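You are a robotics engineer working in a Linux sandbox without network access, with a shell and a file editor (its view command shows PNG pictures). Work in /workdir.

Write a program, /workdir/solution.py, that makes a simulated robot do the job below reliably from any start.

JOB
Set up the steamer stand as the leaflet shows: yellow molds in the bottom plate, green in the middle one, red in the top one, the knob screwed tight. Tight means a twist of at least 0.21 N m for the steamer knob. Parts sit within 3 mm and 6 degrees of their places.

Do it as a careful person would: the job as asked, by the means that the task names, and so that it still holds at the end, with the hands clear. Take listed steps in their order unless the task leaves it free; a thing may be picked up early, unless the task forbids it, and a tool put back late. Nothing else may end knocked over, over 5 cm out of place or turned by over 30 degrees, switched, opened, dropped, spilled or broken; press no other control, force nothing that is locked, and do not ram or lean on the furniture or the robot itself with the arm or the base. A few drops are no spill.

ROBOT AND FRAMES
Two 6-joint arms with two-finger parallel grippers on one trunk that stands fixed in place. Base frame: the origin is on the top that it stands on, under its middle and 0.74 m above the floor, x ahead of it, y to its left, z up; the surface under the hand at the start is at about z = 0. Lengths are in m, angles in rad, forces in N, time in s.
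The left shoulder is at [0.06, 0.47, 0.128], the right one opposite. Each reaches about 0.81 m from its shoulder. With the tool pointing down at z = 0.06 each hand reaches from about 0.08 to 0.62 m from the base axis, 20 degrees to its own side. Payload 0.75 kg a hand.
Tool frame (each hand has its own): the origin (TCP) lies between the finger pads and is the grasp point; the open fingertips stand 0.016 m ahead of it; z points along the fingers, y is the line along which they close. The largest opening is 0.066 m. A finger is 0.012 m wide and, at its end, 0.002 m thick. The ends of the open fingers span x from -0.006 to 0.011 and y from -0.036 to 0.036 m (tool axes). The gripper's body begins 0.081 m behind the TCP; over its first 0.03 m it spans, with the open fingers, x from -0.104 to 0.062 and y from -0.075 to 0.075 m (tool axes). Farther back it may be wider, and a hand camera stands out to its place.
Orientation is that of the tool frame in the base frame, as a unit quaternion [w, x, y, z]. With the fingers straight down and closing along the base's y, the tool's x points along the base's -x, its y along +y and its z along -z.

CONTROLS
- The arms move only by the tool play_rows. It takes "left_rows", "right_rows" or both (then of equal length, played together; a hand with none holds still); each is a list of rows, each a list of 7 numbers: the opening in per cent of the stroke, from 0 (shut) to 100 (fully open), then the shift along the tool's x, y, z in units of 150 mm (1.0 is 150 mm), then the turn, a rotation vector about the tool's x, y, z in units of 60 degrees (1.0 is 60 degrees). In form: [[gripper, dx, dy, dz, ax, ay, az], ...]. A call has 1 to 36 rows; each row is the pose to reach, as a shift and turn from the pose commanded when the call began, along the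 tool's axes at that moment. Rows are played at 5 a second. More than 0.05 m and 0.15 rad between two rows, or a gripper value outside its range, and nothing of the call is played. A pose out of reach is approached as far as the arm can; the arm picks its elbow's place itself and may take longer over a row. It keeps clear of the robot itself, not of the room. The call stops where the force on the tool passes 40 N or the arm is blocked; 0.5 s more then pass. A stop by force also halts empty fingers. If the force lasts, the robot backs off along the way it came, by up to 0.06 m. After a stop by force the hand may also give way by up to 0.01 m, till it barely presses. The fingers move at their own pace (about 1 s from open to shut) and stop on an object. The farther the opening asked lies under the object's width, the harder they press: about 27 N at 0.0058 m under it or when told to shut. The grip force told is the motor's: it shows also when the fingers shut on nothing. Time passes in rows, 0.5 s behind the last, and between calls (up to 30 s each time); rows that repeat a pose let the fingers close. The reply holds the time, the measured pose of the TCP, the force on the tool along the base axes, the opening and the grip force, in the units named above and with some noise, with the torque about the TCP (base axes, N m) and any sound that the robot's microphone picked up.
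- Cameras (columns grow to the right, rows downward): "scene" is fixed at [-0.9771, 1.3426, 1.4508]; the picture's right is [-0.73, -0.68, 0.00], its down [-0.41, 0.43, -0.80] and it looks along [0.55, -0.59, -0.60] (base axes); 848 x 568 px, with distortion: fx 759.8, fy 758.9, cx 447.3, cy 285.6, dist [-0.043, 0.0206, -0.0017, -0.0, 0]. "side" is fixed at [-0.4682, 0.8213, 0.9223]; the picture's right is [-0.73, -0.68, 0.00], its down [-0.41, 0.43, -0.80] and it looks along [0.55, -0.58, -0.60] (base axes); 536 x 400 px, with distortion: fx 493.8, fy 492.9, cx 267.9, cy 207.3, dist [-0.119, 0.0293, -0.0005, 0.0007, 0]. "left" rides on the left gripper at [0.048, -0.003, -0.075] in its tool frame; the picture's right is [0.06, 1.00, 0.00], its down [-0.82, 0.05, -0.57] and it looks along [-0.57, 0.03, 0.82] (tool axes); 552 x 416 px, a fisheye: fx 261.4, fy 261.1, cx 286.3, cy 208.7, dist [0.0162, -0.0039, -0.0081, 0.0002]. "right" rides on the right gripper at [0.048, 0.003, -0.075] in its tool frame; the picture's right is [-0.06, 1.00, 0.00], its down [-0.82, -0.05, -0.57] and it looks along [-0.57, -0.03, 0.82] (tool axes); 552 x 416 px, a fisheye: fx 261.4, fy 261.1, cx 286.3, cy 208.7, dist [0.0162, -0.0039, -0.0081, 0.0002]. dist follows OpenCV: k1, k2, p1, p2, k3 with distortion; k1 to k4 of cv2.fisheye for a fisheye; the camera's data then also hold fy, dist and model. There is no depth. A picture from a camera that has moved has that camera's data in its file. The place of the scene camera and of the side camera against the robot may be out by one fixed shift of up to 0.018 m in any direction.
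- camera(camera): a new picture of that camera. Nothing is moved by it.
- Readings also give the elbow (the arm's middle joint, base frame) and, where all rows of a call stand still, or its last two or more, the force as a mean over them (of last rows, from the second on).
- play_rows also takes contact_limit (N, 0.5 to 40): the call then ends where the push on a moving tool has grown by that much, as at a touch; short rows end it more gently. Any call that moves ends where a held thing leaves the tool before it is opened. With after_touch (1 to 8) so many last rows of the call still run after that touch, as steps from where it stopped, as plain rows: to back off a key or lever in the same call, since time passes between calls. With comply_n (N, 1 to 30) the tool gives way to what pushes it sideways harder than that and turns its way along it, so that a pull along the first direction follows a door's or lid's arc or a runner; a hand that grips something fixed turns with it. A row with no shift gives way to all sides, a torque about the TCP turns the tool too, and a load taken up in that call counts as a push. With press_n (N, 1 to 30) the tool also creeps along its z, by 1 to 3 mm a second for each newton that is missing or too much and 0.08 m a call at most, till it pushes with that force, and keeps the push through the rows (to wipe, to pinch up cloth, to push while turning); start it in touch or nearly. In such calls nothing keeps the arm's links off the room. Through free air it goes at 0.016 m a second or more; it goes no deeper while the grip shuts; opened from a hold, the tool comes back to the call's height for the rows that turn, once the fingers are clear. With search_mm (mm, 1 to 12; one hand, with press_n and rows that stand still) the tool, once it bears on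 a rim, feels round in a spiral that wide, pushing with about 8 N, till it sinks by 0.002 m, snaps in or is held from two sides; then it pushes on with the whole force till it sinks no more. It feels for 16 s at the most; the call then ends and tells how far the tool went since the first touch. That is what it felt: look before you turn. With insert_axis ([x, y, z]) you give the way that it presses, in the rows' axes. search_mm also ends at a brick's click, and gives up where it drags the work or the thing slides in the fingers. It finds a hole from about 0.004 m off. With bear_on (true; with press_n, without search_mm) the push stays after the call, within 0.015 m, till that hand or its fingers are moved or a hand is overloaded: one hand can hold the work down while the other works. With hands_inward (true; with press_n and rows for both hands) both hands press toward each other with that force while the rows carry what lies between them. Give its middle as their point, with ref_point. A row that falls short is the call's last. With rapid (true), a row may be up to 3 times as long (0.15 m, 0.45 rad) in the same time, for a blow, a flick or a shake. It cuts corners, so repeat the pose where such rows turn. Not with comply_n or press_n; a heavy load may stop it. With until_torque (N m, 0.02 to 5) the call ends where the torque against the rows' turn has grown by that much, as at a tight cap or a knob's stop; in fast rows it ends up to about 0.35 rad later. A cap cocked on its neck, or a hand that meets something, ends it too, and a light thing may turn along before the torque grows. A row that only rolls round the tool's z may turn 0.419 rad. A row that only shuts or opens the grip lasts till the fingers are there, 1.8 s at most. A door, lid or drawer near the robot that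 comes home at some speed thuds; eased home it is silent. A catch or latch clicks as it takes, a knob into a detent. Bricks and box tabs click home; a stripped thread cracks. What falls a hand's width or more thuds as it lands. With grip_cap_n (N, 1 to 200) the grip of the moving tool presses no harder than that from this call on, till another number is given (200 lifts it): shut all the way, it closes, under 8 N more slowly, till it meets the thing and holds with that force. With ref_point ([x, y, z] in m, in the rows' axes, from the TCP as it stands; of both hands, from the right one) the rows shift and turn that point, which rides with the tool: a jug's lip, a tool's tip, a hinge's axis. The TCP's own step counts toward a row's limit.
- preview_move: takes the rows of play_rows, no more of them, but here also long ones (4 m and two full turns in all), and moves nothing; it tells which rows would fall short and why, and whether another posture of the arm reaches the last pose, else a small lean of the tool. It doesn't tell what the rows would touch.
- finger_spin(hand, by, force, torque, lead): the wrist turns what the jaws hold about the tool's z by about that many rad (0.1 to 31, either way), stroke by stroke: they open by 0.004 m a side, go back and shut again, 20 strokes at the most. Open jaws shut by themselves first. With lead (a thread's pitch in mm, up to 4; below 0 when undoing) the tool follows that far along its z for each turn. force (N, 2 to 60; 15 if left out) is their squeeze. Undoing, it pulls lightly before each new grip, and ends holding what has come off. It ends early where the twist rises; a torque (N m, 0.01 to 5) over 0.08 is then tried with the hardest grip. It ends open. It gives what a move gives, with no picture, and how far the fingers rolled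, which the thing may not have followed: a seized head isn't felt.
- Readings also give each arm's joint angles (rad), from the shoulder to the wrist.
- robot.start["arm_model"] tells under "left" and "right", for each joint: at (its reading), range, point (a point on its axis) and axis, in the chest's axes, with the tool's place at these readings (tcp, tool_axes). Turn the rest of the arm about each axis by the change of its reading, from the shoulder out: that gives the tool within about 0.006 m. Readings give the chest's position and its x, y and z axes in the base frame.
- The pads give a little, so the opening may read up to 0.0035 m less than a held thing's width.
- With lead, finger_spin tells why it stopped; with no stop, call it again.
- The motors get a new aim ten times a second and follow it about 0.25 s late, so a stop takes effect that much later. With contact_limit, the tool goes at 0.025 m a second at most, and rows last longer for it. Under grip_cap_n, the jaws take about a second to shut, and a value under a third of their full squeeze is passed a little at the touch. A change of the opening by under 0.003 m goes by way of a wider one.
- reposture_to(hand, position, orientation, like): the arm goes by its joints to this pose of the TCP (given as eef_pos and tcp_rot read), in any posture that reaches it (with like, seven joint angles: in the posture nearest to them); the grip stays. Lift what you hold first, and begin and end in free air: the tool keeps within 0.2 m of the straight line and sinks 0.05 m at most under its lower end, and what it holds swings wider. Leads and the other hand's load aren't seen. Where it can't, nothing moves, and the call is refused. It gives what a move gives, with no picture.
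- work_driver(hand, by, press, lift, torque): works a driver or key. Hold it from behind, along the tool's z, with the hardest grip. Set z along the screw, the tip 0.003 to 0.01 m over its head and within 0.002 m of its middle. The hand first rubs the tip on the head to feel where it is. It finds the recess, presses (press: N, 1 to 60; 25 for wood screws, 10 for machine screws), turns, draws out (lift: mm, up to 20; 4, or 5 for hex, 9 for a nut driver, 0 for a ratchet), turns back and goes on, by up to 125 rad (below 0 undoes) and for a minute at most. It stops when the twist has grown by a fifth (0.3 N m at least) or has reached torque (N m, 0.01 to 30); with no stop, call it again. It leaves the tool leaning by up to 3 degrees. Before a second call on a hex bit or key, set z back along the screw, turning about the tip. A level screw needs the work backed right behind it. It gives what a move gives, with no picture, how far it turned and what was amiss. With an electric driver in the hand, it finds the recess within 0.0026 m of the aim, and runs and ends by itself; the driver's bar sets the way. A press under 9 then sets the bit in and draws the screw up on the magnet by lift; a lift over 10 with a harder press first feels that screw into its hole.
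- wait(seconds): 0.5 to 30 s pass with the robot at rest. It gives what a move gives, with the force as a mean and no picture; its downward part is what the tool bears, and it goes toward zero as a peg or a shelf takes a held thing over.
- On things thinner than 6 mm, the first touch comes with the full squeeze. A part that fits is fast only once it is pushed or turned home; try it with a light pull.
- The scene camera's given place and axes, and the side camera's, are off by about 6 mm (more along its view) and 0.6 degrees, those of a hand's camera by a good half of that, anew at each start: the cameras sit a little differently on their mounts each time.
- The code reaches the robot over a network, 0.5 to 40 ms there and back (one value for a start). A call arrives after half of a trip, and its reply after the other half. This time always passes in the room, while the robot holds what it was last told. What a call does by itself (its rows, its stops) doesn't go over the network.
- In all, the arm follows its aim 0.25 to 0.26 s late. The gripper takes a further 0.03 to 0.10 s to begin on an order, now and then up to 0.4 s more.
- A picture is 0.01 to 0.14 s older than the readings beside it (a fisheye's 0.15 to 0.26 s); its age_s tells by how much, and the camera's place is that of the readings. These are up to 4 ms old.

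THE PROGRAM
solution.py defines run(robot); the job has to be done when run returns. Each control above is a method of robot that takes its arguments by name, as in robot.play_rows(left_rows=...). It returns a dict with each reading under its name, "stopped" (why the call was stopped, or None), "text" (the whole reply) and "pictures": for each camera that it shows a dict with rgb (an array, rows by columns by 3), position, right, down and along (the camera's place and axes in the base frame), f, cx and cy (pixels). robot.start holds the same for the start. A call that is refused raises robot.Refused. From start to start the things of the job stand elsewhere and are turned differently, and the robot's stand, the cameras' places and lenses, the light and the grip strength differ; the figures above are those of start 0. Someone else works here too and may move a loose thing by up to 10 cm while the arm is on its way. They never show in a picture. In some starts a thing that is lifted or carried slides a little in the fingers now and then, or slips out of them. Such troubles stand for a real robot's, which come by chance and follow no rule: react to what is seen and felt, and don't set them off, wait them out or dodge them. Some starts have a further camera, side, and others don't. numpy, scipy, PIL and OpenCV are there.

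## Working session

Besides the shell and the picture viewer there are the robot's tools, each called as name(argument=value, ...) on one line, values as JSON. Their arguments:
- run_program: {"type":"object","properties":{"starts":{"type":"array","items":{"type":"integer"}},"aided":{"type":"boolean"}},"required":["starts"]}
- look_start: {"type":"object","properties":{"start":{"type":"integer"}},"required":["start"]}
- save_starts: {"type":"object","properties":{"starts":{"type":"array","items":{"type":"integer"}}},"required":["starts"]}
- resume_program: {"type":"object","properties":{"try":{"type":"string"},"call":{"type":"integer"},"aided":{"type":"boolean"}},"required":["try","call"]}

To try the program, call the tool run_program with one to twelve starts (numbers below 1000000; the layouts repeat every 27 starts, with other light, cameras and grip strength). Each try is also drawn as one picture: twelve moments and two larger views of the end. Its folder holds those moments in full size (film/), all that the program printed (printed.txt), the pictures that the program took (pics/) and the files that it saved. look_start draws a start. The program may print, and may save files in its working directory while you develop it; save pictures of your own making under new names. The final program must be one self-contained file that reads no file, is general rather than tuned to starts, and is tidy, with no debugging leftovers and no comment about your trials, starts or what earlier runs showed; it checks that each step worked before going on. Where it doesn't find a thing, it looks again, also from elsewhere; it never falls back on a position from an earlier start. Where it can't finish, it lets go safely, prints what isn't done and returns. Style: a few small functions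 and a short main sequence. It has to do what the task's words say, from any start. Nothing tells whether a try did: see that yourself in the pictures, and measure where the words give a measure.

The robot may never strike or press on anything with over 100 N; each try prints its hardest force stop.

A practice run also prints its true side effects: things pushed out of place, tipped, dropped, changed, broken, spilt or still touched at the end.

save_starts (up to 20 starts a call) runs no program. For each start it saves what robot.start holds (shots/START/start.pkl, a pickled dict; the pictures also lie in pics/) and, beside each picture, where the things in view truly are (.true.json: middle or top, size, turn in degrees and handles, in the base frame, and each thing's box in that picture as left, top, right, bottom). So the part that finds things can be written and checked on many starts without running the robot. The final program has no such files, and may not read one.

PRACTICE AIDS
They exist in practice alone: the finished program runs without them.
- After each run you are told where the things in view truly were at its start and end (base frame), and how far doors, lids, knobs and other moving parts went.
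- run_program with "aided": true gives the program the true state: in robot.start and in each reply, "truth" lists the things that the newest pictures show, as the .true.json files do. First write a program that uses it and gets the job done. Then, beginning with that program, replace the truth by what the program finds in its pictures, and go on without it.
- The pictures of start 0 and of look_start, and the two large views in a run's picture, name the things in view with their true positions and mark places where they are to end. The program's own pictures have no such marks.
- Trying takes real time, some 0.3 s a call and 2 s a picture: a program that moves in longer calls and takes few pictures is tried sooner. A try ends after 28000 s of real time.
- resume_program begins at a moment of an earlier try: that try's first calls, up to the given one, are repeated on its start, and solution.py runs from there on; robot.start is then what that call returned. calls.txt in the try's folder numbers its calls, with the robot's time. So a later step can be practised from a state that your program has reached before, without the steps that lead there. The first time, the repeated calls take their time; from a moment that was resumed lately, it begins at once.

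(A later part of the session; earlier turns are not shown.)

```bash
cd /workdir && cat src/c_models.py src/d_arm.py
```

```text
# ---------------------------------------------------------------- the parts' shapes

ROD, COLLAR, TIER = 0.181, 0.03, 0.045                  # heights of the rod, the collar and a plate with its hub
HOLES = about_z(np.array([0, 120, 240]) * DEG) @ pose((0.04, 0, 0))
MOLD = np.array([(11.5, -14), (16, -9), (18.2, -0.5), (21.8, 0), (21.8, 13)]) / 1000    # radius and height
KNOB = np.array([(8, -28), (8, -7.5), (15.2, -7), (15.2, 4), (12.5, 7)]) / 1000
FINGER = np.array([(16.8, 19.5, -25), (8.5, 2.2, 16), (8.5, 0, 16), (-1.3, 0, 16), (-16.1, 4.1, -25),
                   (-32, 8, -70), (30, 8, -85), (42, 45, -60), (33, 30, -42), (19, 24, -36)]) / 1000


def ring(radius, z, count, centre=(0, 0), lobes=0):
    way = np.exp(1j * np.linspace(0, 2 * np.pi, count, endpoint=False))
    edge = complex(*centre) + way * (radius + lobes * (way ** 8).real)
    along = way * (1j - 8 * lobes / radius * (way ** 8).imag)
    return np.c_[edge.real, edge.imag, np.full(count, z), along.real, along.imag, np.zeros((count, 2))]


def line(start, end, count):
    way = np.subtract(end, start)
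    return np.c_[start + np.linspace(0.1, 0.9, count)[:, None] * way, np.tile([*way / norm(way), PLAIN], (count, 1))]


def flanks(radius, low, high, eye, count):
    """The two sides of a cylinder."""
    toward, half = np.arctan2(eye[1], eye[0]), np.arccos(min(1, radius / norm(eye[:2])))
    sides = [radius * np.array([np.cos(a), np.sin(a)]) for a in (toward - half, toward + half)]
    return np.vstack([line((*side, low), (*side, high), count) for side in sides])


def facing(circle, eye):
    """Which points of a ring lie on the side toward the eye."""
    return (np.cross(circle[:, 3:6], (0, 0, 1)) * (eye - circle[:, :3])).sum(1) > 0


def passing(outline, eye, profile):
    """The outline's points whose lines of sight miss a body of this profile."""
    z = np.r_[profile[:, 1], np.linspace(*profile[[0, -1], 1], 28)][:, None, None]
    way = eye - outline[:, :3]
    distance = norm(outline[:, :2] + way[:, :2] * (z - outline[:, 2:3]) / way[:, 2:], axis=2)
    return (distance > np.interp(z[:, 0], profile[:, 1], profile[:, 0]) - 0.0001).all(0)


def enclosing(outline, eye, z, sort):
    """The outline as the border, of this sort, round the point at height z on the axis."""
    outward = (np.cross(outline[:, 3:6], outline[:, :3] - eye) * (outline[:, :3] - (0, 0, z))).sum(1)
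    return np.c_[outline[:, :3], outline[:, 3:6] * np.sign(outward)[:, None], np.full(len(outline), sort)]


def finger_corners(opening):
    return [(FINGER + (0, opening / 2, 0)) * (1, side, 1) for side in (1, -1)]


def finger_outline(opening, eye):
    return np.vstack([line(c[i], c[i + 1], count) for c in finger_corners(opening)
                      for i, count in ((0, 25), (2, 8), (3, 25))])


def plate_outline(eye):
    """Origin in the middle of the upper face, x toward one of the large holes."""
    parts = [ring(0.066, 0, 90)]
    for hole in HOLES[:, :2, 3]:
        parts += [ring(0.0191, 0, 36, hole)] + [ring(0.0025, 0, 8, -k * hole) for k in (0.7, 1.05, 1.4)]
    face = np.vstack(parts)
    return np.vstack([face[passing(face, eye, grid(0.01, (0, 0.042)))], ring(0.0041, 0.042, 20)])


def deck(plates):
    """Height of the upper face of the topmost of so many plates."""
    return COLLAR + plates * TIER - 0.042


def stand_outline(plates, filled, eye):
    """The rod, with the foot or with the topmost plate and its molds. Origin under the middle of the foot."""
    hub = COLLAR + plates * TIER
    marks, tip = ring(0.0038, ROD - 0.02, 16 * (plates < 3)), ring(0.0027, ROD, 16)
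    if plates:
        base = plate_outline(eye - (0, 0, deck(plates))) + (0, 0, deck(plates), 0, 0, 0, 0)
    else:
        base, marks = ring(0.058, 0.004, 96), np.vstack([marks, ring(0.0096, 0.005, 24), ring(0.0096, hub, 24)])
    base = np.vstack([base, flanks(0.009 if plates else 0.0096, hub - 0.027, hub, eye, 8)])
    for seat in place(up(deck(plates)) @ HOLES[filled]):
        mold, shift = mold_outline(YELLOW + plates - 1, eye - seat), np.r_[seat, 0, 0, 0, 0]
        base = np.vstack([base[passing(base - shift, eye - seat, MOLD[3:])], mold[mold[:, 6] != DARK] + shift])
    return np.vstack([base, marks[facing(marks, eye)], tip[~facing(tip, eye)], flanks(0.0039, hub, ROD, eye, 36 - 9 * plates)])


def mold_outline(colour, eye):
    """Origin in the middle of the shoulder that rests on the plate."""
    body = np.vstack([ring(r, z, 24 if z > 0 else 48) for r, z in MOLD] + [flanks(0.0218, 0, 0.013, eye, 5)])
    mouth = ring(0.0198, 0.013, 48)
    return np.vstack([enclosing(body[passing(body, eye, MOLD)], eye, 0.003, colour), enclosing(mouth, eye, 0.013, DARK)])


def knob_outline(eye):
    """Origin in the middle of the head, x toward one of the eight lobes."""
    smooth, lobed = [np.vstack([ring(r, z, int(r * 4300), lobes=depth * (r > 0.01)) for r, z in KNOB]
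                               + [flanks(0.008, -0.028, -0.007, eye, 8)]) for depth in (0, 0.0008)]
    return enclosing(lobed[passing(smooth, eye, KNOB)], eye, 0, DARK)


# ---------------------------------------------------------------- arms

UPPER_ARM, FOREARM, HAND, ELBOW_BEND = 0.30585, 0.3, 0.19974, 0.196
JOINT_LOW = np.array([-3.0, -1.6, 0.33, -2.0, 0.25, -3.0])
JOINT_HIGH = np.array([3.0, 1.2, 2.95, 2.0, 2.15, 3.0])
SAG = np.array([0, 12, 10, 0, 1, 0]) / 1000             # rad by which the joints rest past their command
FRICTION = np.array([4.5, 8.5, 8.5, 3.5, 3, 5]) / 1000  # rad by which they trail it
STROKE = 0.066
PAD = np.array([0.004, 0, 0.010])                       # middle of the pads, tool axes
FOREARM_BALLS = grid(0, 0, np.arange(-0.2, 0, 0.04), 0.033)


def grip_pose(side, lean):
    """Tool pose with the pads at the origin, the camera toward the bearing `side`, and the hand
    leaning away from that side by `lean` (degrees)."""
    return about_z(np.add(side, 180) * DEG) @ about_y(np.add(lean, 180) * DEG) @ pose(-PAD)


def hand_balls(opening):
    """Balls (x, y, z, radius) that fill the hand, tool axes."""
    finger = [(1, 1, 13, 3), (7, 1, 13, 3), (-3, 5, 0, 4), (8, 5, 0, 4), (-5, 8, -12, 6), (8, 8, -12, 6),
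              (-8, 12, -26, 8), (9, 12, -26, 8), *product((-14, 3, 20), [17], (-46, -66), [12])]
    fingers = [(np.array(finger) + (0, 500 * opening, 0, 0)) * (1, side, 1, 1) for side in (1, -1)]
    rail = grid((-14, 14), range(-60, 61, 20), -97, 16)
    cameras = grid(46, 0, (-82, -100), 16), grid((-88, -65, -42), (-10, 10), -120, 20)
    return np.vstack([*fingers, rail, *cameras, grid(0, 0, (-135, -170, -205), 36)]) / 1000


def clearance(balls, poses, posts):
    """Least gap from balls, at each of the poses, to upright cylinders (x, y, radius, top), in units
    of a comfortable margin, which is wider for the larger balls."""
    points = apply(poses, balls[:, :3])[..., None, :]
    aside = np.hypot(points[..., 0] - posts[:, 0], points[..., 1] - posts[:, 1]) - posts[:, 2]
    above = points[..., 2] - posts[:, 3]
    distance = np.hypot(aside.clip(0), above.clip(0)) + np.maximum(aside, above).clip(max=0)
    return ((distance.min(-1) - balls[:, 3]) / (0.001 + 0.6 * balls[:, 3])).min(-1)


def straight(start, end, step):
    """Poses on the straight way between two."""
    shift, turn = place(end) - place(start), turn_of(inv(start) @ end)
    shares = np.linspace(0, 1, int(max(norm(shift) / step, norm(turn) / 0.1)) + 2)[1:, None]
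    return pose(shares * shift) @ start @ pose(turn=shares * turn)


class Arm:
    """One arm, steered so that the joints' sag and friction are made up for."""

    def __init__(self, robot, name):
        self.robot, self.name = robot, name
        self.shoulder = np.add(robot.start["chest position"], robot.start["arm_model"][name]["point"][1])
        self.offsets = np.zeros(6)                      # true joint angles less their readings
        self.read(robot.start)
        camera = robot.start["pictures"][name]
        axes = np.transpose([camera[key] for key in ("right", "down", "along")])
        self.given_mount = self.mount = inv(self.tool) @ pose(camera["position"], turn_of(axes))
        self.command, self.grip, self.sag = self.tool, STROKE, SAG.copy()
        self.adrift = True                              # the commanded pose is known only roughly
        self.load, self.held = None, None               # the part in the fingers and its pose in tool axes

    def read(self, reply):
        turn = Rotation.from_quat(np.roll(reply[self.name + "_tcp_rot"], -1)).as_rotvec()
        self.angles = self.joints(pose(reply[self.name + "_eef_pos"], turn))
        self.opening, self.reply = reply[self.name + "_opening"], reply

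    @property
    def tool(self):
        return self.forward(self.angles + self.offsets)

    def wrist(self, q):
        elbow = pose(self.shoulder) @ about_z(q.T[0]) @ about_y(q.T[1] + ELBOW_BEND) @ up(UPPER_ARM)
        return elbow @ about_y(q.T[2] - ELBOW_BEND) @ up(FOREARM)

    def forward(self, q):
        return self.wrist(q) @ about_z(q.T[3]) @ about_y(q.T[4]) @ about_z(q.T[5]) @ up(HAND)

    def joints(self, T):
        x, y, z = (place(T @ up(-HAND)) - self.shoulder).T
        span = np.sqrt(x * x + y * y + z * z)
        bend = np.arccos(np.clip((span ** 2 - UPPER_ARM ** 2 - FOREARM ** 2) / (2 * UPPER_ARM * FOREARM), -1, 1))
        raised = np.arccos(z / span) - np.arctan2(FOREARM * np.sin(bend), UPPER_ARM + FOREARM * np.cos(bend))
        W = (inv(about_z(np.arctan2(y, x)) @ about_y(raised + bend)) @ T).T
        return np.array([np.arctan2(y, x), raised - ELBOW_BEND, bend + ELBOW_BEND, np.arctan2(W[2, 1], W[2, 0]),
                         np.arccos(W[2, 2].clip(-1, 1)), np.arctan2(W[1, 2], -W[0, 2])]).T

    def room(self, q, balls, posts):
        return np.minimum(clearance(balls, self.forward(q), posts), clearance(FOREARM_BALLS, self.wrist(q), posts))

    def rate(self, poses, opening, posts, rise):
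        """How good tool poses are that must also be reached higher by `rise`; under 0 is impossible."""
        q = self.joints(poses)
        both = np.array([q, self.joints(up(rise) @ poses)])
        slack = np.minimum(both - JOINT_LOW, JOINT_HIGH - both).min((0, 2))
        ease = np.minimum(slack / 0.3, self.room(q, hand_balls(opening), posts))
        return np.tanh(1.5 * ease) * (1 - 0.03 * abs(q[:, 5]) - 0.03 * abs(q[:, 3]) - 0.5 * abs(poses[:, 2, 1]))

    def play(self, commands, **options):
        for i in range(0, len(commands), 36):
            steps = inv(self.command) @ commands[i:i + 36]
            rows = np.c_[np.full(len(steps), 100 * self.grip / STROKE).clip(0, 100),
                         place(steps) / 0.15, turn_of(steps) / (60 * DEG)]
            self.read(self.robot.play_rows(**{self.name + "_rows": rows.tolist()}, **options))
            self.command = commands[i:i + 36][-1]
            if self.reply["stopped"]:
                self.command, self.adrift = self.forward(self.angles), True
                raise Trouble(f"the {self.name} arm stopped: {self.reply['stopped']}")

    def anchor(self):
        """In free air: command the present pose outright, so that it is known again."""
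        turn = np.roll(Rotation.from_rotvec(turn_of(self.command)).as_quat(), 1)
        self.read(self.robot.reposture_to(hand=self.name, position=place(self.command).tolist(),
                                          orientation=turn.tolist()))
        self.adrift, self.sag = False, SAG.copy()

    def follow(self, q, **options):
        way = np.tanh(np.diff([self.joints(self.tool), *q], axis=0) * len(q) / 0.002)
        commands = np.vstack([self.joints(self.command), q - self.offsets - self.sag + FRICTION * way])
        self.play(self.forward(np.vstack([commands[:2].mean(0), commands[1:], commands[-1]])), **options)

    def move(self, goal, step=0.008, **options):
        self.follow(self.joints(straight(self.tool, goal, step)).clip(JOINT_LOW, JOINT_HIGH), **options)

    def settle(self, goal, within=0.001):
        """Move in free air, and correct until the readings agree."""
        for _ in range(6):
            self.move(goal)
            miss = norm(place(goal) - place(self.tool))
            if miss > 0.012:
                raise Trouble(f"the {self.name} hand met something")
            self.sag += 0.3 * (self.joints(self.tool) - self.joints(goal)).clip(-0.01, 0.01)
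            if miss < within:
                return

    def sink(self, start, depths, slack=0.004):
        """Go down under a pose step by step; tells whether nothing held the hand up."""
        for goal in up(-np.array(depths)) @ start:
            self.move(goal, 0.004)
            if self.tool[2, 3] - goal[2, 3] > slack:
                return False
        return True

    def route(self, goal, height):
        """Joint angles for going up to a height, across, and down to the goal."""
        ends = [up(np.linspace(0, max(0, height - T[2, 3]), 8)) @ T for T in (self.tool, goal)]
        rise, fall = [self.joints(T).clip(JOINT_LOW, JOINT_HIGH) for T in ends]
        q = np.vstack([rise, np.linspace(rise[-1], fall[-1], 30), fall[::-1]])
        steps = inv(self.forward(q[:-1])) @ self.forward(q[1:])
        rows = np.cumsum([0, *np.maximum(norm(place(steps), axis=1) / 0.02, norm(turn_of(steps), axis=1) / 0.11)])
        return np.transpose([np.interp(np.linspace(0, rows[-1], int(rows[-1]) + 2), rows, angle) for angle in q.T])

    def travel(self, goal, posts):
        """Go to a pose by the lowest way that is clear."""
        balls = hand_balls(self.opening)
        if self.load:
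            shape = self.load.kind.balls
            balls = np.vstack([balls, np.c_[apply(self.held, shape[:, :3]), shape[:, 3]]])
        routes = [self.route(goal, height) for height in np.arange(0.03, 0.3, 0.02)]
        rooms = [self.room(q, balls, posts) for q in routes]
        choice = np.argmin([((1.5 - room).clip(0) ** 2).sum() + 0.1 * i for i, room in enumerate(rooms)])
        if rooms[choice].min() < min(0, rooms[choice][0] - 0.5):
            raise Trouble(f"the {self.name} arm has no clear way")
        self.follow(routes[choice][1:])

    def set_grip(self, opening, **options):
        self.grip = opening
        self.play(np.array([self.command] * 2), **options)

    def picture(self):
        return self.robot.camera(camera=self.name)["pictures"][self.name]

    def look(self):
        view = View(self.picture(), self.tool @ self.mount)
        for corners in finger_corners(self.opening):
            view.hide(apply(self.tool, corners))
        return view

    def calibrate(self):
        """Find where the camera truly sits, from the fingertips in its picture."""
        views, model = [View(self.picture(), self.given_mount)], partial(finger_outline, self.opening)
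        rough = best(views, model, sweep(spread(8, 1), spread(8, 1), spread(16, 2)))
        fingers, support = fit(views, model, rough, 0.005, 0.004, (4, 3, 2, 2))
        self.mount = inv(fingers) @ self.given_mount
        return support > 0.7
```

```bash
cd /workdir && cat src/e_parts.py src/f_bench.py
```

```text
# ---------------------------------------------------------------- finding the parts

def attitudes(tilts, step, turns=0):
    """A part tipped by each of the tilts toward bearings about `step` apart, and turned (degrees)."""
    tipped = [pose(turn=t * DEG * ring(1, 0, 1 + int(360 * np.sin(t * DEG) / step))[:, :3]) for t in tilts]
    return (np.concatenate(tipped)[:, None] @ sweep(rz=turns)).reshape(-1, 4, 4)


def grips(height, sides, leans):
    return up(height) @ grip_pose(*grid(sides, leans).T)


def beads(radius, z, size):
    return np.c_[ring(radius - size, z, 10)[:, :3], np.full(10, size)]


Kind = namedtuple("Kind", "name count model colour rest attitudes posts balls width grips period enough")
FOOT = Kind("foot", 1, partial(stand_outline, 0, []), PLAIN, 0, attitudes(np.arange(0, 8, 1.5), 1.5), [(0.058, 0.005), (0.01, COLLAR), (0.004, ROD)],
            beads(0.058, 0.003, 0.003), 0.008, grips(0.15, 0, (-30, -40)), 10, 0.5)
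PLATE = Kind("plate", 3, plate_outline, PLAIN, 0.011, attitudes((0, 8), 8, wrap(np.arange(0, 120, 6), 120)), [(0.066, 0), (0.009, 0.042)],
             np.vstack([beads(r, 0.004, 0.012) for r in (0.066, 0.046, 0.024)]), 0.018,
             grips(0.026, spread(15, 7.5), (-35, -40)), 120, 0.55)
CAP = Kind("knob", 1, knob_outline, DARK, 0.036, attitudes((0, 95), 15, wrap(np.arange(0, 45, 9), 45)), [(0.016, 0.007)],
           grid(0, 0, (-0.02, 0), 0.012), 0.031, grips(-0.001, 22.5, (-25, -30, -35)), 45, 0.6)
MOLDS = [Kind(name + " mold", 3, partial(mold_outline, colour), colour, 0.022, attitudes(range(0, 181, 15), 17), [(0.022, 0.013)],
              beads(0.02, -0.005, 0.009), 0.042, grips(0.0085, 0, range(-30, -76, -5)), 10, 0.35)
         for name, colour in (("yellow", YELLOW), ("green", GREEN), ("red", RED))]

Part = namedtuple("Part", "kind pose support")


def locate(views, kind, guess):
    """The part that lies within a few millimetres of a place: upright, unless it clearly looks tipped."""
    scale = max(1, 0.25 / norm(place(guess) - place(views[-1].camera)))
    trials = pose(place(guess)) @ sweep(spread(8, 2), spread(8, 2), spread(6, 6 / len(views))) @ kind.attitudes[:, None]
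    scores = 0.05 * kind.attitudes[:, 2:3, 2]
    for view in views:
        field = view.field(1.5 * scale)
        scores = scores + np.array([view.match(field, kind.model, poses) for poses in trials]) / len(views)
    reaches = np.rint([4 * scale, 3 * scale, 2 * scale, 3, 2, 2])
    poses = [fit(views, kind.model, trials[i, scores[i].argmax()], 0.005, turn, reaches)[0]
             for i, turn in [(0, 0.005), *product(np.argsort(-scores.max(1))[:8], [0.2])]]
    parts = [Part(kind, T, np.mean([fit([view], kind.model, T, 0.0003, 1e-4, (3, 2))[1] for view in views]))
             for T in poses]
    return max(parts, key=lambda part: part.support - 0.15 * np.sqrt(tilt(part.pose)))


def spot(views, kind, places):
    """The parts of one kind that the pictures show at any of these places."""
    view, radius = views[0], kind.posts[0][0]
    if kind.colour:
        disc, halo = [np.vstack([ring(k * radius, 0, 12)[:, :3] for k in sizes]) for sizes in ((0.5, 0.75, 0.95), [1.5])]
        scores = view.share(kind.colour, apply(places, disc)) - view.share(kind.colour, apply(places, halo)) / 2 - 0.5
    else:
        scores = view.match(view.field(2), lambda eye: ring(radius, 0.002, 48), places) - 0.3
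    parts = []
    for _ in range(kind.count + 3):
        if scores.max() > 0:
            guess = places[scores.argmax()]
            parts.append(locate(views, kind, guess))
            scores[gap(places, guess) < min(1.5 * radius, 0.04)] = 0
    return sorted((part for part in parts if part.support > kind.enough), key=lambda part: part.support)


def cover(view, kind, T):
    """Leave out of a picture what a part hides."""
    if kind is PLATE:
        view.hide(*[apply(T, ring(r, 0, 24, centre)[:, :3]) for r, centre in [(0.066, (0, 0)), *product([0.018], HOLES[:, :2, 3])]])
    profile = grid(0.009, (0, 0.042)) if kind is PLATE else KNOB if kind is CAP else MOLD
    for z in np.linspace(*profile[[0, -1], 1], 15):
        view.hide(apply(T, ring(np.interp(z, profile[:, 1], profile[:, 0]), z, 16)[:, :3]))


def look_in_hand(arm):
    """Find how the load sits in the fingers now. Gives the picture, less what the load hides."""
    view, kind = arm.look(), arm.load.kind
    slides = arm.tool @ pose(PAD) @ sweep(spread(8, 1), spread(2, 1), spread(8, 2), 0, spread(18, 3)) @ pose(-PAD) @ arm.held
    fits = [fit([view], kind.model, T, 0.004, turn, (10, 8, 6, 4, 3, 2, 2))
            for T, turn in ((arm.tool @ arm.held, 0.005), (best([view], kind.model, slides, 3), 0.1))]
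    T, support = fits[int(fits[1][1] > fits[0][1] + 0.05)]
    trace('in hand', kind.name, T, 'slid', fmt(inv(arm.tool @ arm.held) @ T), [round(f[1], 2) for f in fits], arm.opening)
    if support < 0.3 or abs(arm.opening - kind.width) > 0.006:
        raise Trouble(f"the {kind.name} does not sit well in the fingers")
    arm.held = inv(arm.tool) @ T
    cover(view, kind, T)
    return view


# ---------------------------------------------------------------- the bench and what lies on it

FIXTURES = [(0, 0, 9, 0.01), (0, 0, 0.057, 0.12), (0, 0, 0.035, 2)]     # the table with its boards, the trunk
LOOKOUTS = [(0.21, 0.32, 180), (0.36, 0.3, 180), (0.3, 0.12, 160), (0.19, 0.14, 150), (0.32, 0.46, 200)]
HOVER = 0.035


def around(T, height, reach, step):
    """Level places at a height, up to so many millimetres from a pose."""
    return pose((*T[:2, 3], height)) @ sweep(spread(reach, step), spread(reach, step))


class Bench:
    """Both arms, and what is known of the parts."""

    def __init__(self, robot):
        self.arms = self.left, self.right = Arm(robot, "left"), Arm(robot, "right")
        self.loose = []
        self.stand, self.plates, self.filled = None, 0, []      # filled: the top plate's holes that hold a mold

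    def seats(self):
        return self.stand @ up(deck(self.plates)) @ HOLES

    def fitted(self):
        """The uppermost parts of the stand."""
        if self.stand is None:
            return []
        top = [(PLATE, self.stand @ up(deck(self.plates)))] if self.plates else []
        return [(FOOT, self.stand), *top, *product([MOLDS[self.plates - 1]], self.seats()[self.filled])]

    def posts(self, arm, ahead):
        """Obstacles as upright cylinders. Past `ahead` room is left for the leaflet, which leans back."""
        posts = [(*T[:2, 3], radius, T[2, 3] + top * abs(T[2, 2]) + radius * np.sin(tilt(T)))
                 for kind, T, *_ in self.loose + self.fitted() for radius, top in kind.posts]
        posts += [(*other.shoulder[:2], 0.1, 0.15) for other in self.arms]
        posts += [(*other.tool[:2, 3], 0.1, 2) for other in self.arms if other is not arm]
        posts += [(9 + max(0.43, ahead) + z / 2, 0, 9, z + 0.02) for z in np.arange(0, 0.25, 0.03)]
        return np.array(FIXTURES + posts)

    def go(self, arm, goal):
        margin = 0.09 if arm.load and arm.load.kind is PLATE else 0.04
        arm.travel(goal, self.posts(arm, max(arm.tool[0, 3], goal[0, 3]) + margin))
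        return arm

    def lookout(self, arm, number=0):
        """Go high over the arm's own side of the bench. At the first place it is out of the other's way."""
        x, y, side = np.multiply(LOOKOUTS[number], (1, *[np.sign(arm.shoulder[1])] * 2))
        goal = pose((x, y, 0.235)) @ grip_pose(side, 0)
        return arm if agree(arm.tool, goal, 0.01, 5) else self.go(arm, goal)

    def use(self, arm):
        self.lookout(self.right if arm is self.left else self.left)
        return arm

    def circle(self, arm, T, count):
        """Pictures of the stand from postures as unlike as can be, one by one."""
        sides, leans = grid(range(0, 360, 15), (-30, -10, 10)).T
        back = pose(np.outer(0.08 - 0.0015 * leans, (1, 0, 0)))
        poses = pose((*T[:2, 3], 0.235)) @ about_z(sides * DEG) @ back @ grip_pose(0, leans)
        ratings = self.use(arm).rate(poses, STROKE, self.posts(arm, T[0, 3] + 0.07), 0.01)
        arm.grip, q = STROKE, arm.joints(poses) * (1, 1, 1, 2, 1, 0.3)
        unlike = (9 + leans / 30 - abs(q[:, 5])) * (ratings >= min(0.8, ratings.max()))
        for _ in range(count):
            choice = unlike.argmax()
            unlike = np.minimum(unlike, norm(q - q[choice], axis=1))
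            yield self.go(arm, poses[choice]).look()

    def peer(self, arm, T):
        """Pictures of what a tool pose would grip: one from above, one from just over that pose."""
        tops = pose(place(up(0.06) @ T)) @ grip_pose(*grid(range(0, 360, 15), (-10, 5, 20)).T)
        ratings = arm.rate(tops, arm.grip, self.posts(arm, T[0, 3] + 0.04), 0.01)
        top = tops[np.argmax(ratings - 0.1 * norm(arm.joints(tops) - arm.joints(T), axis=1) + 0.3 * tops[:, 2, 0])]
        if agree(arm.tool, up(HOVER) @ T, 0.012, 5):
            return [arm.look(), self.go(arm, top).look()][::-1]
        return [self.go(arm, goal).look() for goal in (top, up(HOVER) @ T)]

    def forget(self, part):
        self.loose = [old for old in self.loose if old.kind is not part.kind or gap(old.pose, part.pose) > 0.03]

    def enter(self, part):
        self.forget(part)
        self.loose.append(part)

    def note(self, views, kind, places=None):
        """Enter the loose parts of a kind that the pictures show."""
        if places is None:
            places = up(kind.rest) @ sweep(range(40, 540, 4), spread(320, 4) + 1000 * views[0].camera[1, 3])
        parts = [part for part in spot(views, kind, places)
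                 if not any(other is kind and gap(T, part.pose) < 0.03 for other, T in self.fitted())]
        for part in parts:
            self.enter(part)
            trace('seen', kind.name, part.pose, round(part.support, 2))
        return parts

    def survey(self):
        """Look over the whole bench afresh. Gives the pictures."""
        views = [self.lookout(self.use(arm), number).look() for arm in self.arms for number in (1, 0)]
        self.loose = [part for part in self.loose if part.kind is FOOT]
        for view, kind in [*product(views[:2], [PLATE]), *product(views[2:], [CAP, *MOLDS[max(0, self.plates - 1):]])]:
            self.note([view], kind)
        return views

    def find(self, kind):
        """A loose part of this kind, looked for from more places if none is known."""
        arms = self.arms[::-1] if kind.colour else self.arms
        for arm, number in product(arms, range(len(LOOKOUTS))):
            if not any(part.kind is kind for part in self.loose):
                self.note([self.lookout(self.use(arm), number).look()], kind)
        parts = [part for part in self.loose if part.kind is kind]
        if not parts:
            raise Trouble(f"no {kind.name} is to be seen")
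        return min(parts, key=lambda part: abs(part.pose[1, 3]) + tilt(part.pose) / 5 - part.support / 5)

    def look_again(self, arm, part, grip):
        """The part where it lies now, seen from close by."""
        views = self.peer(arm, part.pose @ grip)
        self.forget(part)
        now = locate(views, part.kind, part.pose)
        trace('again', part.kind.name, now.pose, round(now.support, 2))
        if now.support > 0.35:
            self.loose.append(now)
            return now
        near = self.note(views[:1], part.kind, around(part.pose, part.kind.rest, 120, 3))
        if not near:
            raise Trouble(f"the {part.kind.name} is no longer there")
        return min(near, key=lambda other: gap(other.pose, part.pose))

    def sight_stand(self, views, turns):
        """Bring the stand's pose up to date. It may have turned by so many degrees; with 0, for pictures
        that show little of it, its height is kept too."""
        model, loose = partial(stand_outline, self.plates, self.filled), turns > 0
        trials = pose(place(self.stand)) @ sweep(spread(12, 1), spread(12, 1), spread(2 * loose, 2), rz=spread(turns * (self.plates > 0), 3))
        rough = best(views, model, trials @ about_z(heading(self.stand)), 2.5)
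        T, support = fit(views, model, rough, (0.003, 0.003, 0.002 if loose else 1e-5), (0.003, 0.003, 0.05 if loose and self.plates else 1e-5))
        trace('stand', self.plates, T, self.filled, round(support, 2))
        if support < (0.35 if loose else 0.2):
            raise Trouble("the stand is not where it was")
        self.stand = T

    def find_stand(self, view):
        rim = ring(0.066, deck(self.plates), 48) if self.plates else ring(0.058, 0.004, 48)
        self.stand = best([view], lambda eye: rim, around(self.stand, 0, 120, 3), 2) @ about_z(heading(self.stand))
        self.sight_stand([view], 45)

    def inspect(self, arm):
        """Find the stand again, and see which molds are in its top plate or lie on it."""
        view, kind = next(self.circle(arm, self.stand, 1)), MOLDS[self.plates - 1]
        self.find_stand(view)
        if self.plates:
            shares = view.share(kind.colour, apply(self.seats(), ring(0.015, 0.006, 24)[:, :3]))
            trace('shares', shares.round(2))
            self.filled = [hole for hole in self.filled if shares[hole] > 0.4]
            self.note([view], kind, around(self.stand, deck(self.plates) + 0.01, 70, 2))
            for hole in set(np.flatnonzero(shares > 0.4)) - set(self.filled):
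                self.enter(Part(kind, self.seats()[hole], 1))
```

```bash
cd /workdir && cat src/g_steps.py src/z_main.py
```

```text
# ---------------------------------------------------------------- handling

GAPE = 0.018                                            # how much wider than a part the fingers come down


def plan(bench, arm, part, goal):
    """The grip (tool pose in the part's axes) that serves best both where the part lies and at the
    goal, the goal turned to suit it, and whether there is room for it."""
    kind, turns = part.kind, sweep(rz=np.arange(0, 360, part.kind.period))
    ends = (part.pose, kind.width + GAPE), (up(0.004) @ goal, kind.width + 0.01)
    take, put = [np.array([arm.rate(T @ turns @ grip, opening, bench.posts(arm, T[0, 3] + kind.posts[0][0] + 0.02), HOVER)
                           for grip in kind.grips]) for T, opening in ends]
    worst = np.minimum(take.max(1), put.max(1))
    choice = np.argmax(2 * worst + take.max(1) + put.max(1) - 2 * kind.grips[:, 2, 2])
    trace('plan', kind.name, choice, take[choice].max().round(2), put[choice].max().round(2))
    turn = turns[take[choice].argmax()]
    return turn @ kind.grips[choice], goal @ turns[put[choice].argmax()] @ inv(turn), worst[choice] > 0


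def pick(bench, arm, part, goal):
    """Take a part up. Gives the goal, turned as it suits the grip."""
    bench.use(arm).grip = STROKE
    for _ in range(4):
        grip, turned_goal, possible = plan(bench, arm, part, goal)
        before, part = part, bench.look_again(arm, part, grip)
        like = part.pose @ sweep(rz=np.arange(0, 360, part.kind.period))
        part = part._replace(pose=like[norm(turn_of(inv(before.pose) @ like), axis=1).argmin()])
        if possible and agree(before.pose @ grip, part.pose @ grip, 0.008, 10):
            break
    else:
        raise Trouble(f"there is no sure way to grip the {part.kind.name}")
    arm.grip = part.kind.width + GAPE
    bench.go(arm, up(HOVER - 0.01) @ part.pose @ grip)
    arm.settle(part.pose @ grip)
    arm.set_grip(0)
    if abs(arm.opening - part.kind.width) > 0.004:
        raise Trouble(f"the fingers missed the {part.kind.name}")
    bench.forget(part)
    arm.load, arm.held = part, inv(arm.tool) @ part.pose
    arm.move(up(0.03) @ arm.tool)
    if part.kind is not FOOT:
        look_in_hand(arm)
    return turned_goal


def let_go(arm):
    """Open, and rise clear of the part."""
    arm.load = None
    arm.set_grip(min(STROKE, arm.opening + 0.012))
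    arm.move(up(HOVER) @ arm.tool)


def set_down(bench, arm, goal):
    part = arm.load._replace(pose=goal)
    bench.go(arm, up(0.02) @ goal @ inv(arm.held))
    arm.sink(goal @ inv(arm.held), np.arange(-0.012, 0.005, 0.004))
    let_go(arm)
    bench.loose.append(part)


def thread(bench, arm, kind, underside):
    """Fetch a part and get the rod's tip into its bore. Gives the tool's pose at the entry."""
    entry = inv(bench.stand) @ pick(bench, arm, bench.find(kind), bench.stand @ up(ROD + underside))
    for radius, count in ((0.001, 0), (0.0018, 6), (0.0034, 10)):
        middle = up(0.02) @ bench.stand @ entry @ inv(arm.held)
        beside = middle @ sweep(y=(-100, 100) if kind is PLATE else (-50, 50))
        beside = beside[arm.rate(beside, kind.width, bench.posts(arm, 0), 0).argmax()]
        bench.sight_stand([look_in_hand(bench.go(arm, T)) for T in (beside, middle)], turns=0)
        for nudge in [(0, 0, 0), *ring(radius, 0, count)[:, :3]]:
            goal = pose(nudge) @ bench.stand @ entry @ inv(arm.held)
            arm.settle(up(0.005) @ goal, 0.0005)
            inside = arm.sink(goal, (0.002, 0.006, 0.01), 0.0045)
            trace('peck', np.round(nudge, 4), inside, ((place(arm.tool) - place(goal)) * 1000).round(1), arm.reply[arm.name + '_force'])
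            if inside:
                arm.load = None
                return goal
    raise Trouble(f"the {kind.name} does not go onto the rod")


def free_hands(bench):
    """After trouble: rise clear, and put back whatever is still held."""
    for arm in bench.arms:
        if arm.load and arm.opening > arm.load.kind.width / 3:
            arm.move(up(0.02) @ arm.tool)
        elif arm.adrift or not arm.grip:
            let_go(arm)
        if arm.adrift:
            arm.anchor()
        if arm.load:
            set_down(bench, arm, arm.load.pose)


# ---------------------------------------------------------------- steps

def wake(bench):
    """Calibrate the hand cameras."""
    for arm in bench.arms:
        if not any(bench.lookout(arm, number).calibrate() for number in (1, 0, 4)):
            raise Trouble(f"the {arm.name} camera does not show the fingertips")


def true_up(bench):
    """Find the joints' zero errors: with them the foot stands level and at one place in every picture."""
    bench.loose = []
    foot = bench.find(FOOT)
    seen = [[(arm.angles, inv(arm.tool) @ part.pose) for view in bench.circle(arm, foot.pose, 7)
             for part in spot([view], FOOT, around(foot.pose, 0, 80, 4))[-1:]] for arm in bench.arms]
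    if min(map(len, seen)) < 4:
        raise Trouble("the foot is not seen well enough")

    def misfit(x):
        terms = []
        for arm, offsets, pairs in zip(bench.arms, (x[:6], x[6:12]), seen):
            q, feet = map(np.array, zip(*pairs))
            feet = arm.forward(q + offsets) @ feet
            drift = place(arm.forward(q + offsets) - arm.forward(q)).mean(0)
            terms += [(place(feet) - (*x[12:], 0)) / (0.001, 0.001, 0.002), feet[:, :2, 2] / 0.006,
                      drift / 0.006, offsets / (0.04, 0.03, 0.03, 0.1, 0.06, 0.04)]
        return np.concatenate([term.ravel() for term in terms])

    rough = least_squares(misfit, np.r_[np.zeros(12), foot.pose[:2, 3]], loss="soft_l1")
    result = least_squares(misfit, rough.x, loss="cauchy")
    trace('offsets', (result.x[:12] / DEG).round(1), result.x[12:], [len(s) for s in seen], np.percentile(abs(result.fun), (50, 75, 90)).round(2))
    if np.percentile(abs(result.fun), 75) > 2:
        raise Trouble("the pictures of the foot disagree")
    bench.left.offsets, bench.right.offsets, middle = np.split(result.x, (6, 12))
    bench.loose = [foot._replace(pose=pose((*middle, 0)))]


def place_foot(bench):
    """Have the foot stand on bare table where both arms work well; it is moved only if need be."""
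    views, foot = bench.survey(), bench.find(FOOT)
    spots = around(foot.pose, 0, 250, 5)
    rim = apply(spots, np.vstack([ring(r, 0.005, 24)[:, :3] for r in (0.03, 0.055, 0.068)]))
    taken = np.max([view.sample(np.float32(view.like[..., PLAIN] < 0.5) * view.open, view.project(rim)) for view in views], 0)
    faults = [gap(spots, pose(bench.left.shoulder)) - 0.47, gap(spots, pose(bench.right.shoulder)) - 0.565,
              0.23 - spots[:, 0, 3], taken.mean(1)]
    faults += [0.08 + part.kind.posts[0][0] - gap(spots, part.pose) for part in bench.loose if part is not foot]
    goal = spots[(np.clip(faults, 0, None).sum(0) + 0.1 * gap(spots, foot.pose)).argmin()]
    trace('foot to', goal)
    if gap(goal, foot.pose) > 0.012:
        set_down(bench, bench.left, pick(bench, bench.left, foot, goal))
        foot = bench.find(FOOT)
    bench.forget(foot)
    x, y = bench.right.shoulder[:2] - foot.pose[:2, 3]
    bench.stand = pose(place(foot.pose), (0, 0, np.arctan2(y, x)))      # one hole of each plate faces the right arm


def add_plate(bench, tier):
    arm, depth = bench.left, ROD + 0.003 - deck(tier)
    bench.inspect(arm)
    if bench.plates < tier:
        entry = thread(bench, arm, PLATE, 0.003)
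        bench.plates, bench.filled = tier, []
        arm.sink(entry, np.arange(0.018, 0.06, 0.008), 0.008)
        T, support = fit([arm.look()], partial(flanks, 0.0039, ROD - 0.012, ROD, count=20), bench.stand, 0.002, 1e-5)
        trace('rod', fmt(T), support)
        down = arm.sink(entry, [*np.arange(0.066, depth - 0.004, 0.008), depth], 0.008)
        trace('down', down, ((place(arm.tool) - place(up(-depth) @ entry)) * 1000).round(1), arm.reply[arm.name + '_force'])
        let_go(arm)
        bench.sight_stand([arm.look()], 15)


def add_mold(bench, kind, hole):
    arm = bench.right
    seat = inv(bench.stand) @ pick(bench, arm, bench.find(kind), bench.seats()[hole])
    bench.sight_stand([look_in_hand(bench.go(arm, up(HOVER) @ bench.stand @ seat @ inv(arm.held)))], 6)
    goal = bench.stand @ seat @ inv(arm.held)
    arm.settle(up(0.018) @ goal)
    down = arm.sink(goal, (-0.01, -0.004))
    trace('down', down, ((place(arm.tool) - place(goal)) * 1000).round(1))
    let_go(arm)
    mold = locate(bench.peer(arm, goal), kind, bench.seats()[hole])
    trace('seated', kind.name, mold.pose, 'off', fmt(inv(bench.seats()[hole]) @ mold.pose), round(mold.support, 2))
    if not agree(mold.pose, bench.seats()[hole], 0.005, 11):
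        raise Trouble(f"the {kind.name} does not sit in its hole")
    bench.filled.append(hole)


def fill_plate(bench, kind):
    bench.inspect(bench.right)
    for hole in (2, 1, 0):
        if hole not in bench.filled:
            add_mold(bench, kind, hole)
    bench.inspect(bench.right)
    if len(bench.filled) < 3:
        raise Trouble(f"a {kind.name} has left its hole")


def add_knob(bench):
    entry = thread(bench, bench.right, CAP, 0.028)
    let_go(bench.right)
    bench.right.look()
    bench.use(bench.left)


def attempt(bench, step):
    """Carry a step out; after trouble take stock and try again. Tells whether it was done."""
    for tries in range(6):
        try:
            free_hands(bench)
            if tries:
                bench.survey()
            step(bench)
            return True
        except (Trouble, bench.left.robot.Refused) as trouble:
            print("Trouble:", trouble)
            trace('TROUBLE', trouble)
    return False


def run(robot):
    bench = Bench(robot)
    steps = {"camera calibration": wake, "arm calibration": true_up, "foot": place_foot}
    for tier, kind in enumerate(MOLDS, 1):
        steps[f"plate {tier}"] = partial(add_plate, tier=tier)
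        steps[f"{kind.name}s"] = partial(fill_plate, kind=kind)
    steps["knob"] = add_knob
    for name in list(steps):
        if not attempt(bench, steps[name]):
            print("Not done:", ", ".join(steps))
            break
        del steps[name]
```

```bash
cd /workdir && cat dev/log.py dev/exp4.py dev/exphead.py dev/ed.py dev/lib.py dev/show.py; tail -25 runs/015_start9/calls.txt; tail -32 runs/015_start9/trace.txt | cut -c1-200; ls runs
```

```text
import pickle,sys,time
LOG=[]
def _save(): pickle.dump(LOG,open('views.pkl','wb'))
def _picture(self):
    r=self.robot.camera(camera=self.name); p=r['pictures'][self.name]; self.truth=r.get('truth')
    f=sys._getframe(2)
    LOG.append(dict(lens={k:v for k,v in p.items() if k!='rgb'},hand=self.name,tool=self.tool,mount=self.mount,opening=self.opening,truth=self.truth,tag=f.f_code.co_name,t=self.reply['t'],load=self.load and self.load.kind.name,held=self.held,marks=[],offsets=self.offsets))
    _save()
    return p
Arm.picture=_picture
def fmt(T): return f'{(place(T)*1000).round(1)} t{(T[:2,2]/DEG).round(1)}{"" if T[2,2]>0 else "INV"} h{heading(T)/DEG:.1f}'
np.set_printoptions(linewidth=200,suppress=True,precision=4,legacy='1.25')
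TR=open('trace.txt','w')
def trace(*a):
    if LOG:
        for x in a:
            if isinstance(x,np.ndarray) and x.shape==(4,4): LOG[-1]['marks'].append((a[0],a[1] if isinstance(a[1],(str,int)) else None,x)); _save()
    print(len(LOG)-1,*[fmt(x) if isinstance(x,np.ndarray) and x.shape==(4,4) else round(float(x),4) if isinstance(x,(float,np.floating)) else x for x in a],file=TR,flush=True)
def verdict(robot):
    T={}
    for c in ('scene','left','right'):
        for t in robot.camera(camera=c).get('truth') or []: T[t['name'],tuple(t['centre'])]=t
        if not T: return
    T=list(T.values()); F=[t for t in T if t['name']=='steamer foot'][0]; c0=np.array([*F['centre'][:2],0])
    for n in ('steamer foot','steamer plate','batter mold','steamer knob'):
        print('END',n[-5:],*[f"r{1000*np.hypot(*(t['centre']-c0)[:2]):.0f} z{1000*t['centre'][2]:.0f} t{t['tilt']}"+(f" y{t['yaw']%(120 if 'pl' in n else 360):.0f}" if 'mold' not in n else '')+';' for t in sorted(T,key=lambda t:t['centre'][2]) if t['name']==n],file=TR,flush=True)
PLAYS=[]; _play=Arm.play
def play(self,commands,**o):
    q0=self.angles.copy(); c0=self.joints(self.command)
    try: _play(self,commands,**o)
    finally: PLAYS.append(dict(hand=self.name,q0=q0,c0=c0,c=self.joints(commands),q=self.angles,load=self.load and self.load.kind.name,tag=[sys._getframe(i).f_code.co_name for i in (1,2,3,4)],reply={k:v for k,v in self.reply.items() if k not in('truth','pictures')},view=len(LOG),want=getattr(self,'want',None),sag=self.sag.copy(),offsets=self.offsets))
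_follow=Arm.follow
def follow(self,q,**o): self.want=q[-1]; _follow(self,q,**o)
Arm.play=play; Arm.follow=follow
_run=run
def run(robot):
    try: _run(robot)
    except Exception as e:
        import traceback; trace('CRASH',traceback.format_exc()[-900:] if not isinstance(e,Trouble) else e)
    verdict(robot); pickle.dump(PLAYS,open('plays.pkl','wb')); trace('cpu',time.process_time())
def revive(robot):
    print(list(robot.start))
    s=dict(robot.start); s.update(robot.wait(seconds=.5))
    s['pictures']={h:robot.camera(camera=h)['pictures'][h] for h in('left','right')}
    s.setdefault('arm_model',{'left':{'point':[0,(.06,.47,0)]},'right':{'point':[0,(.06,-.47,0)]}})
    robot.start=s
def brief(r,h):
    print('  ',r['t'],r['stopped'],*[r[h+k] for k in('_eef_pos','_force','_moment','_opening')],r[h+'_joint angles'][-1],[l for l in r['text'].split('\n') if not l.startswith(('left','right','chest','t:','stopped'))])
def tr(robot,cam='right'):
    r=robot.camera(camera=cam); T=r['truth']
    print('   TRUE',[(t['name'][-4:],t['centre'],t['yaw'],t['tilt']) for t in T if t['name'][-4:] in('foot','knob')]); return {t['name'][-4:]:np.array(t['centre']) for t in T}
def run(robot):
    revive(robot)
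    L,R=Arm(robot,'left'),Arm(robot,'right')
    L.move(pose((0,.06,.0))@L.tool,.03)
    R.move(up(.03)@R.tool); R.anchor()
    for k in range(8):
        T=tr(robot); K=pose(T['knob'])@up(.0175)
        q=R.joints(K@about_y(np.pi)); q[5]=-2.8; goal=R.forward(q)
        q0=R.joints(R.tool); q1=q0.copy(); q1[5]=-2.8
        R.follow(R.forward(np.linspace(q0,q1,42)[1:]))
        R.settle(goal,.0007); R.set_grip(0); brief(R.reply,'right')
        R.play(np.array([R.command@up(.003)]*2)); brief(R.reply,'right')
        try:
            for j in range(2):
                R.play(np.array([R.command@about_z(a)@up(a*.002/6.28) for a in np.linspace(0,2.8,15)[1:]]),until_torque=.45); brief(R.reply,'right')
        except Trouble as e:
            brief(R.reply,'right'); tr(robot); R.set_grip(.05); tr(robot); break
        R.set_grip(.05)
import pickle
def run(robot):
    log=[]; cmd={}; qc={}
    rng=np.random.default_rng(1)
    def rep(h,T):
        r=robot.reposture_to(hand=h,position=T[:3,3].tolist(),orientation=R2q(T[:3,:3])); cmd[h]=T; qc[h]=ik(h,T)
        log.append(('rep',h,qc[h],r))
    def goq(h,q,g=100,hold=0):
        n=int(np.ceil(np.abs(q-qc[h]).sum()/.14))+1
        n=max(n,int(np.linalg.norm(fk(h,q)[:3,3]-cmd[h][:3,3])/.025)+1)
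        Ts=[fk(h,qc[h]+(q-qc[h])*(i+1)/n) for i in range(n)]; Ts+=Ts[-1:]*hold
        for i in range(0,len(Ts),36):
            rows=[]
            for T in Ts[i:i+36]:
                D=inv(cmd[h])@T; rows.append([g,*map(float,D[:3,3]/.15),*map(float,rv(D)/np.radians(60))])
            r=robot.play_rows(**{h+'_rows':rows}); cmd[h]=T
            if r['stopped']: print('STOP',r['text'])
        qc[h]=q.copy(); log.append(('mv',h,q.copy(),r)); return r
    def go(h,p,yaw,lean,pic=True,g=100):
        q=ik(h,pose(ori(yaw,lean),p))
        if q is None or (q<LIM[:,0]).any() or (q>LIM[:,1]).any(): print('no ik',h,p,yaw,lean,q); return
        goq(h,q,g,hold=1)
        if pic: log.append(('pic',h,q,robot.camera(camera=h)))
    for h,s in(('left',1),('right',-1)):
        robot.play_rows(**{h+'_rows':[[100,0,0,-.2,0,0,0]]})
        rep(h,pose(ori(180,0),[.3,.3*s,.25]))
def sub(f,a,b):
    import glob; f=glob.glob(f'/workdir/src/{f}*')[0]
    s=open(f).read(); assert s.count(a)==1,(f,a,s.count(a)); open(f,'w').write(s.replace(a,b))
def between(f,a,b,new):
    import glob; f=glob.glob(f'/workdir/src/{f}*')[0]; s=open(f).read(); i=s.index(a); j=s.index(b,i) if b else len(s); open(f,'w').write(s[:i]+new+s[j:])
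import glob,pickle,json,os,time
for _f in sorted(glob.glob('/workdir/src/[a-y]_*.py')): exec(compile(open(_f).read(),_f,'exec'))
from util import crop,sheet
np.set_printoptions(linewidth=200,suppress=True,precision=4)
def canvas(v,k=2,g=.8,mask=False):
    im=(255*(v.lens['rgb'][...,::-1]/255.)**g).astype(np.uint8)
    if mask: im[...,0][v.open==0]=150
    return cv2.resize(im,None,fx=k,fy=k,interpolation=cv2.INTER_CUBIC)
def draw(im,v,model,T,col=(255,0,255)):
    k=im.shape[1]/v.rgb.shape[1]
    for u in xy(v.project(apply(T,v.outline(model,T)[:,:3]))): cv2.circle(im,tuple(np.rint(((u+.5)*k-.5)*16).astype(int).tolist()),12,col,-1,cv2.LINE_AA,4)
    return im
def cut(im,v,P,w,h=None):
    k=im.shape[1]/v.rgb.shape[1]; return cv2.getRectSubPix(im,(w,h or w),tuple((xy(v.project(np.array(P)))*k).round().tolist()))
def fmt(T): return f'{(place(T)*1000).round(1)} t{(T[:2,2]/DEG).round(1)} h{heading(T)/DEG:.1f}'
def entries(run):
    d=glob.glob(f'/workdir/runs/{run}')[0]; L=pickle.load(open(d+'/views.pkl','rb'))
    F=sorted((f for f in glob.glob(d+'/pics/*.png') if not os.path.basename(f).startswith('000')),key=lambda f:int(os.path.basename(f).split('_')[0]))
    for e,f in zip(L,F): e['file']=f
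    return [e for e in L if 'file' in e]
def mk(e):
    v=View(dict(e['lens'],rgb=cv2.imread(e['file'])[...,::-1]),e['tool']@e['mount']); v.e=e; v.tool=e['tool']
    for c in finger_corners(e['opening']): v.hide(apply(e['tool'],c))
    return v
def label(im,s,p=(2,12),k=.4):
    cv2.putText(im,s,p,0,k,(0,0,0),3); cv2.putText(im,s,p,0,k,(255,255,255),1); return im
def xy(c): return np.stack([c.real,c.imag],-1)
def trace(*a): pass
from lib import *
import sys
K={k.name:k for k in (FOOT,PLATE,CAP,*MOLDS)}
def tiles(run,idx,what=None,w=330,raw=True,k=2):
    E=entries(run); ims=[]
    for i in idx:
        v=mk(E[i]); im=canvas(v,k); a=im.copy(); P=None
        for tag,name,T in E[i]['marks']:
            if name is None or (what and tag not in what): continue
            draw(im,v,K[name].model if name in K else partial(stand_outline,name,[]),T); P=place(T) if name in K else place(T@up(deck(name))) if P is None else P
        if w==0: ims+=[label(im,f'{i}',k=.8,p=(2,25))]; continue
        if raw: ims.append(label(cut(a,v,P,w),f'{run} {i}'))
        ims.append(label(cut(im,v,P,w),f'{i}'))
    return ims
if __name__=='__main__':
    sheet(tiles(sys.argv[1],map(int,sys.argv[2:]),w=0,k=1.25),2)
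573 1057.7 s play_rows
574 1058.8 s play_rows
575 1060.2 s play_rows
576 1061.7 s play_rows
577 1061.7 s camera
578 1067.4 s play_rows
579 1067.4 s camera
580 1069.3 s play_rows
581 1069.4 s camera
582 1071.3 s play_rows
583 1072.4 s play_rows
584 1073.6 s play_rows
585 1074.7 s play_rows
586 1075.8 s play_rows
587 1077.0 s play_rows
588 1078.3 s play_rows
589 1079.5 s play_rows
590 1080.6 s play_rows
591 1082.6 s play_rows
592 1084.5 s play_rows
593 1084.6 s camera
594 1089.7 s play_rows
595 1089.7 s camera
596 1089.8 s camera
597 1089.8 s camera
127 plan red mold 0 0.55 0.78
129 again red mold [303.3  60.5 121.7] t[-6.8  3.2] h-1.2 0.53
130 in hand red mold [301.2  60.1 130.3] t[0.5 2.1] h19.2 slid [ 1.6  2.4 -2. ] t[ 5.8 -4.4] h-0.4 [0.33, 0.46] 0.0414
131 in hand red mold [298.6  57.2 150.4] t[3.2 2. ] h16.5 slid [-4.6 -0.5  1.7] t[ 2.7 -0. ] h-0.0 [0.46, 0.52] 0.0414
131 stand 3 [262.9  47.4  -0.6] t[-0.   0.1] h-101.7 [2] 0.7
131 down False [ 0.5  0.2 14.2]
133 seated red mold [301.4  60.  121.6] t[-6.9  1.6] h-1.5 off [ 0.4 -0.3 -0.8] t[-6.   3.6] h-19.8 0.48
133 plan red mold 0 0.65 0.99
135 again red mold [ 241.9 -290.4   24. ] t[1.1 0.6] h0.0 0.57
135 plan red mold 0 0.9 0.99
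137 again red mold [ 241.2 -289.    25.5] t[ 0.8 -0.3] h0.5 0.5
138 in hand red mold [ 242.3 -290.7   43.8] t[0.3 0.7] h0.7 slid [ 2.1 -1.7 -2.7] t[-0.5  1.3] h-0.0 [0.43, 0.55] 0.0418
139 in hand red mold [253.3   6.1 156.8] t[0.3 0.7] h118.0 slid [-0.2  0.3  0.3] t[ 0. -0.] h0.0 [0.59, 0.62] 0.0418
139 stand 3 [262.8  48.5  -1.5] t[-0.   0.1] h-102.1 [2, 1] 0.67
139 down True [ 0.1 -1.8  2. ]
141 seated red mold [253.9   6.4 123.5] t[0.1 0.1] h0.0 off [3.3 0.3 1.9] t[-0.   0.1] h102.1 0.64
142 stand 3 [262.5  46.2  -2.1] t[0.1 0.1] h-101.5 [2, 1, 0] 0.56
142 shares [0.88 0.93 0.94]
142 plan knob 0 0.93 0.98
144 again knob [ 310.1 -364.4   39.7] t[ 1.2 -0.9] h21.4 0.89
144 plan knob 0 0.92 0.98
146 again knob [ 309.3 -362.2   39.1] t[0.5 1.4] h-24.5 0.88
147 in hand knob [ 307.6 -364.3   58. ] t[0.3 1.1] h-24.9 slid [ 0.7 -1.  -1.6] t[ 0.  -0.1] h-0.0 [0.79, 0.74] 0.0314
148 in hand knob [299.9  16.6 224.6] t[0.5 0.9] h78.4 slid [ 0.1 -0.1 -0.1] t[ 0. -0.] h-0.0 [0.78, 0.78] 0.0314
149 in hand knob [260.4  45.8 223.4] t[0.2 0.8] h78.4 slid [ 0.1 -0.  -0.1] t[ 0. -0.] h-0.0 [0.74, 0.72] 0.0314
149 stand 3 [262.7  47.1  -2.1] t[0.  0.1] h-101.5 [2, 1, 0] 0.55
149 peck [0 0 0] True [-0.3  0.7 -8.1] [0.9, 3.8, 7.4]
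END  foot r0 z91 t0 y79;
END plate r0 z53 t0 y113; r0 z98 t0 y111; r0 z143 t0 y109;
END  mold r39 z33 t0; r39 z33 t0; r39 z33 t0; r40 z78 t0; r40 z78 t0; r39 z78 t0; r41 z123 t0; r40 z123 t0; r40 z123 t0;
END  knob r0 z190 t0 y12;
150 cpu 157.8084
003_start0
004_start0
004_start27
004_start54
005_start12
006_start7
007_start7
008_start7
009_start7
010_start10
010_start14
010_start35
010_start5
010_start51
010_start9
011_start5
011_start9
012_start0
012_start9
013_start0
013_start9
014_start0
014_start3
014_start31
014_start37
014_start5
014_start9
015_start0
015_start14
015_start31
015_start5
015_start9
```

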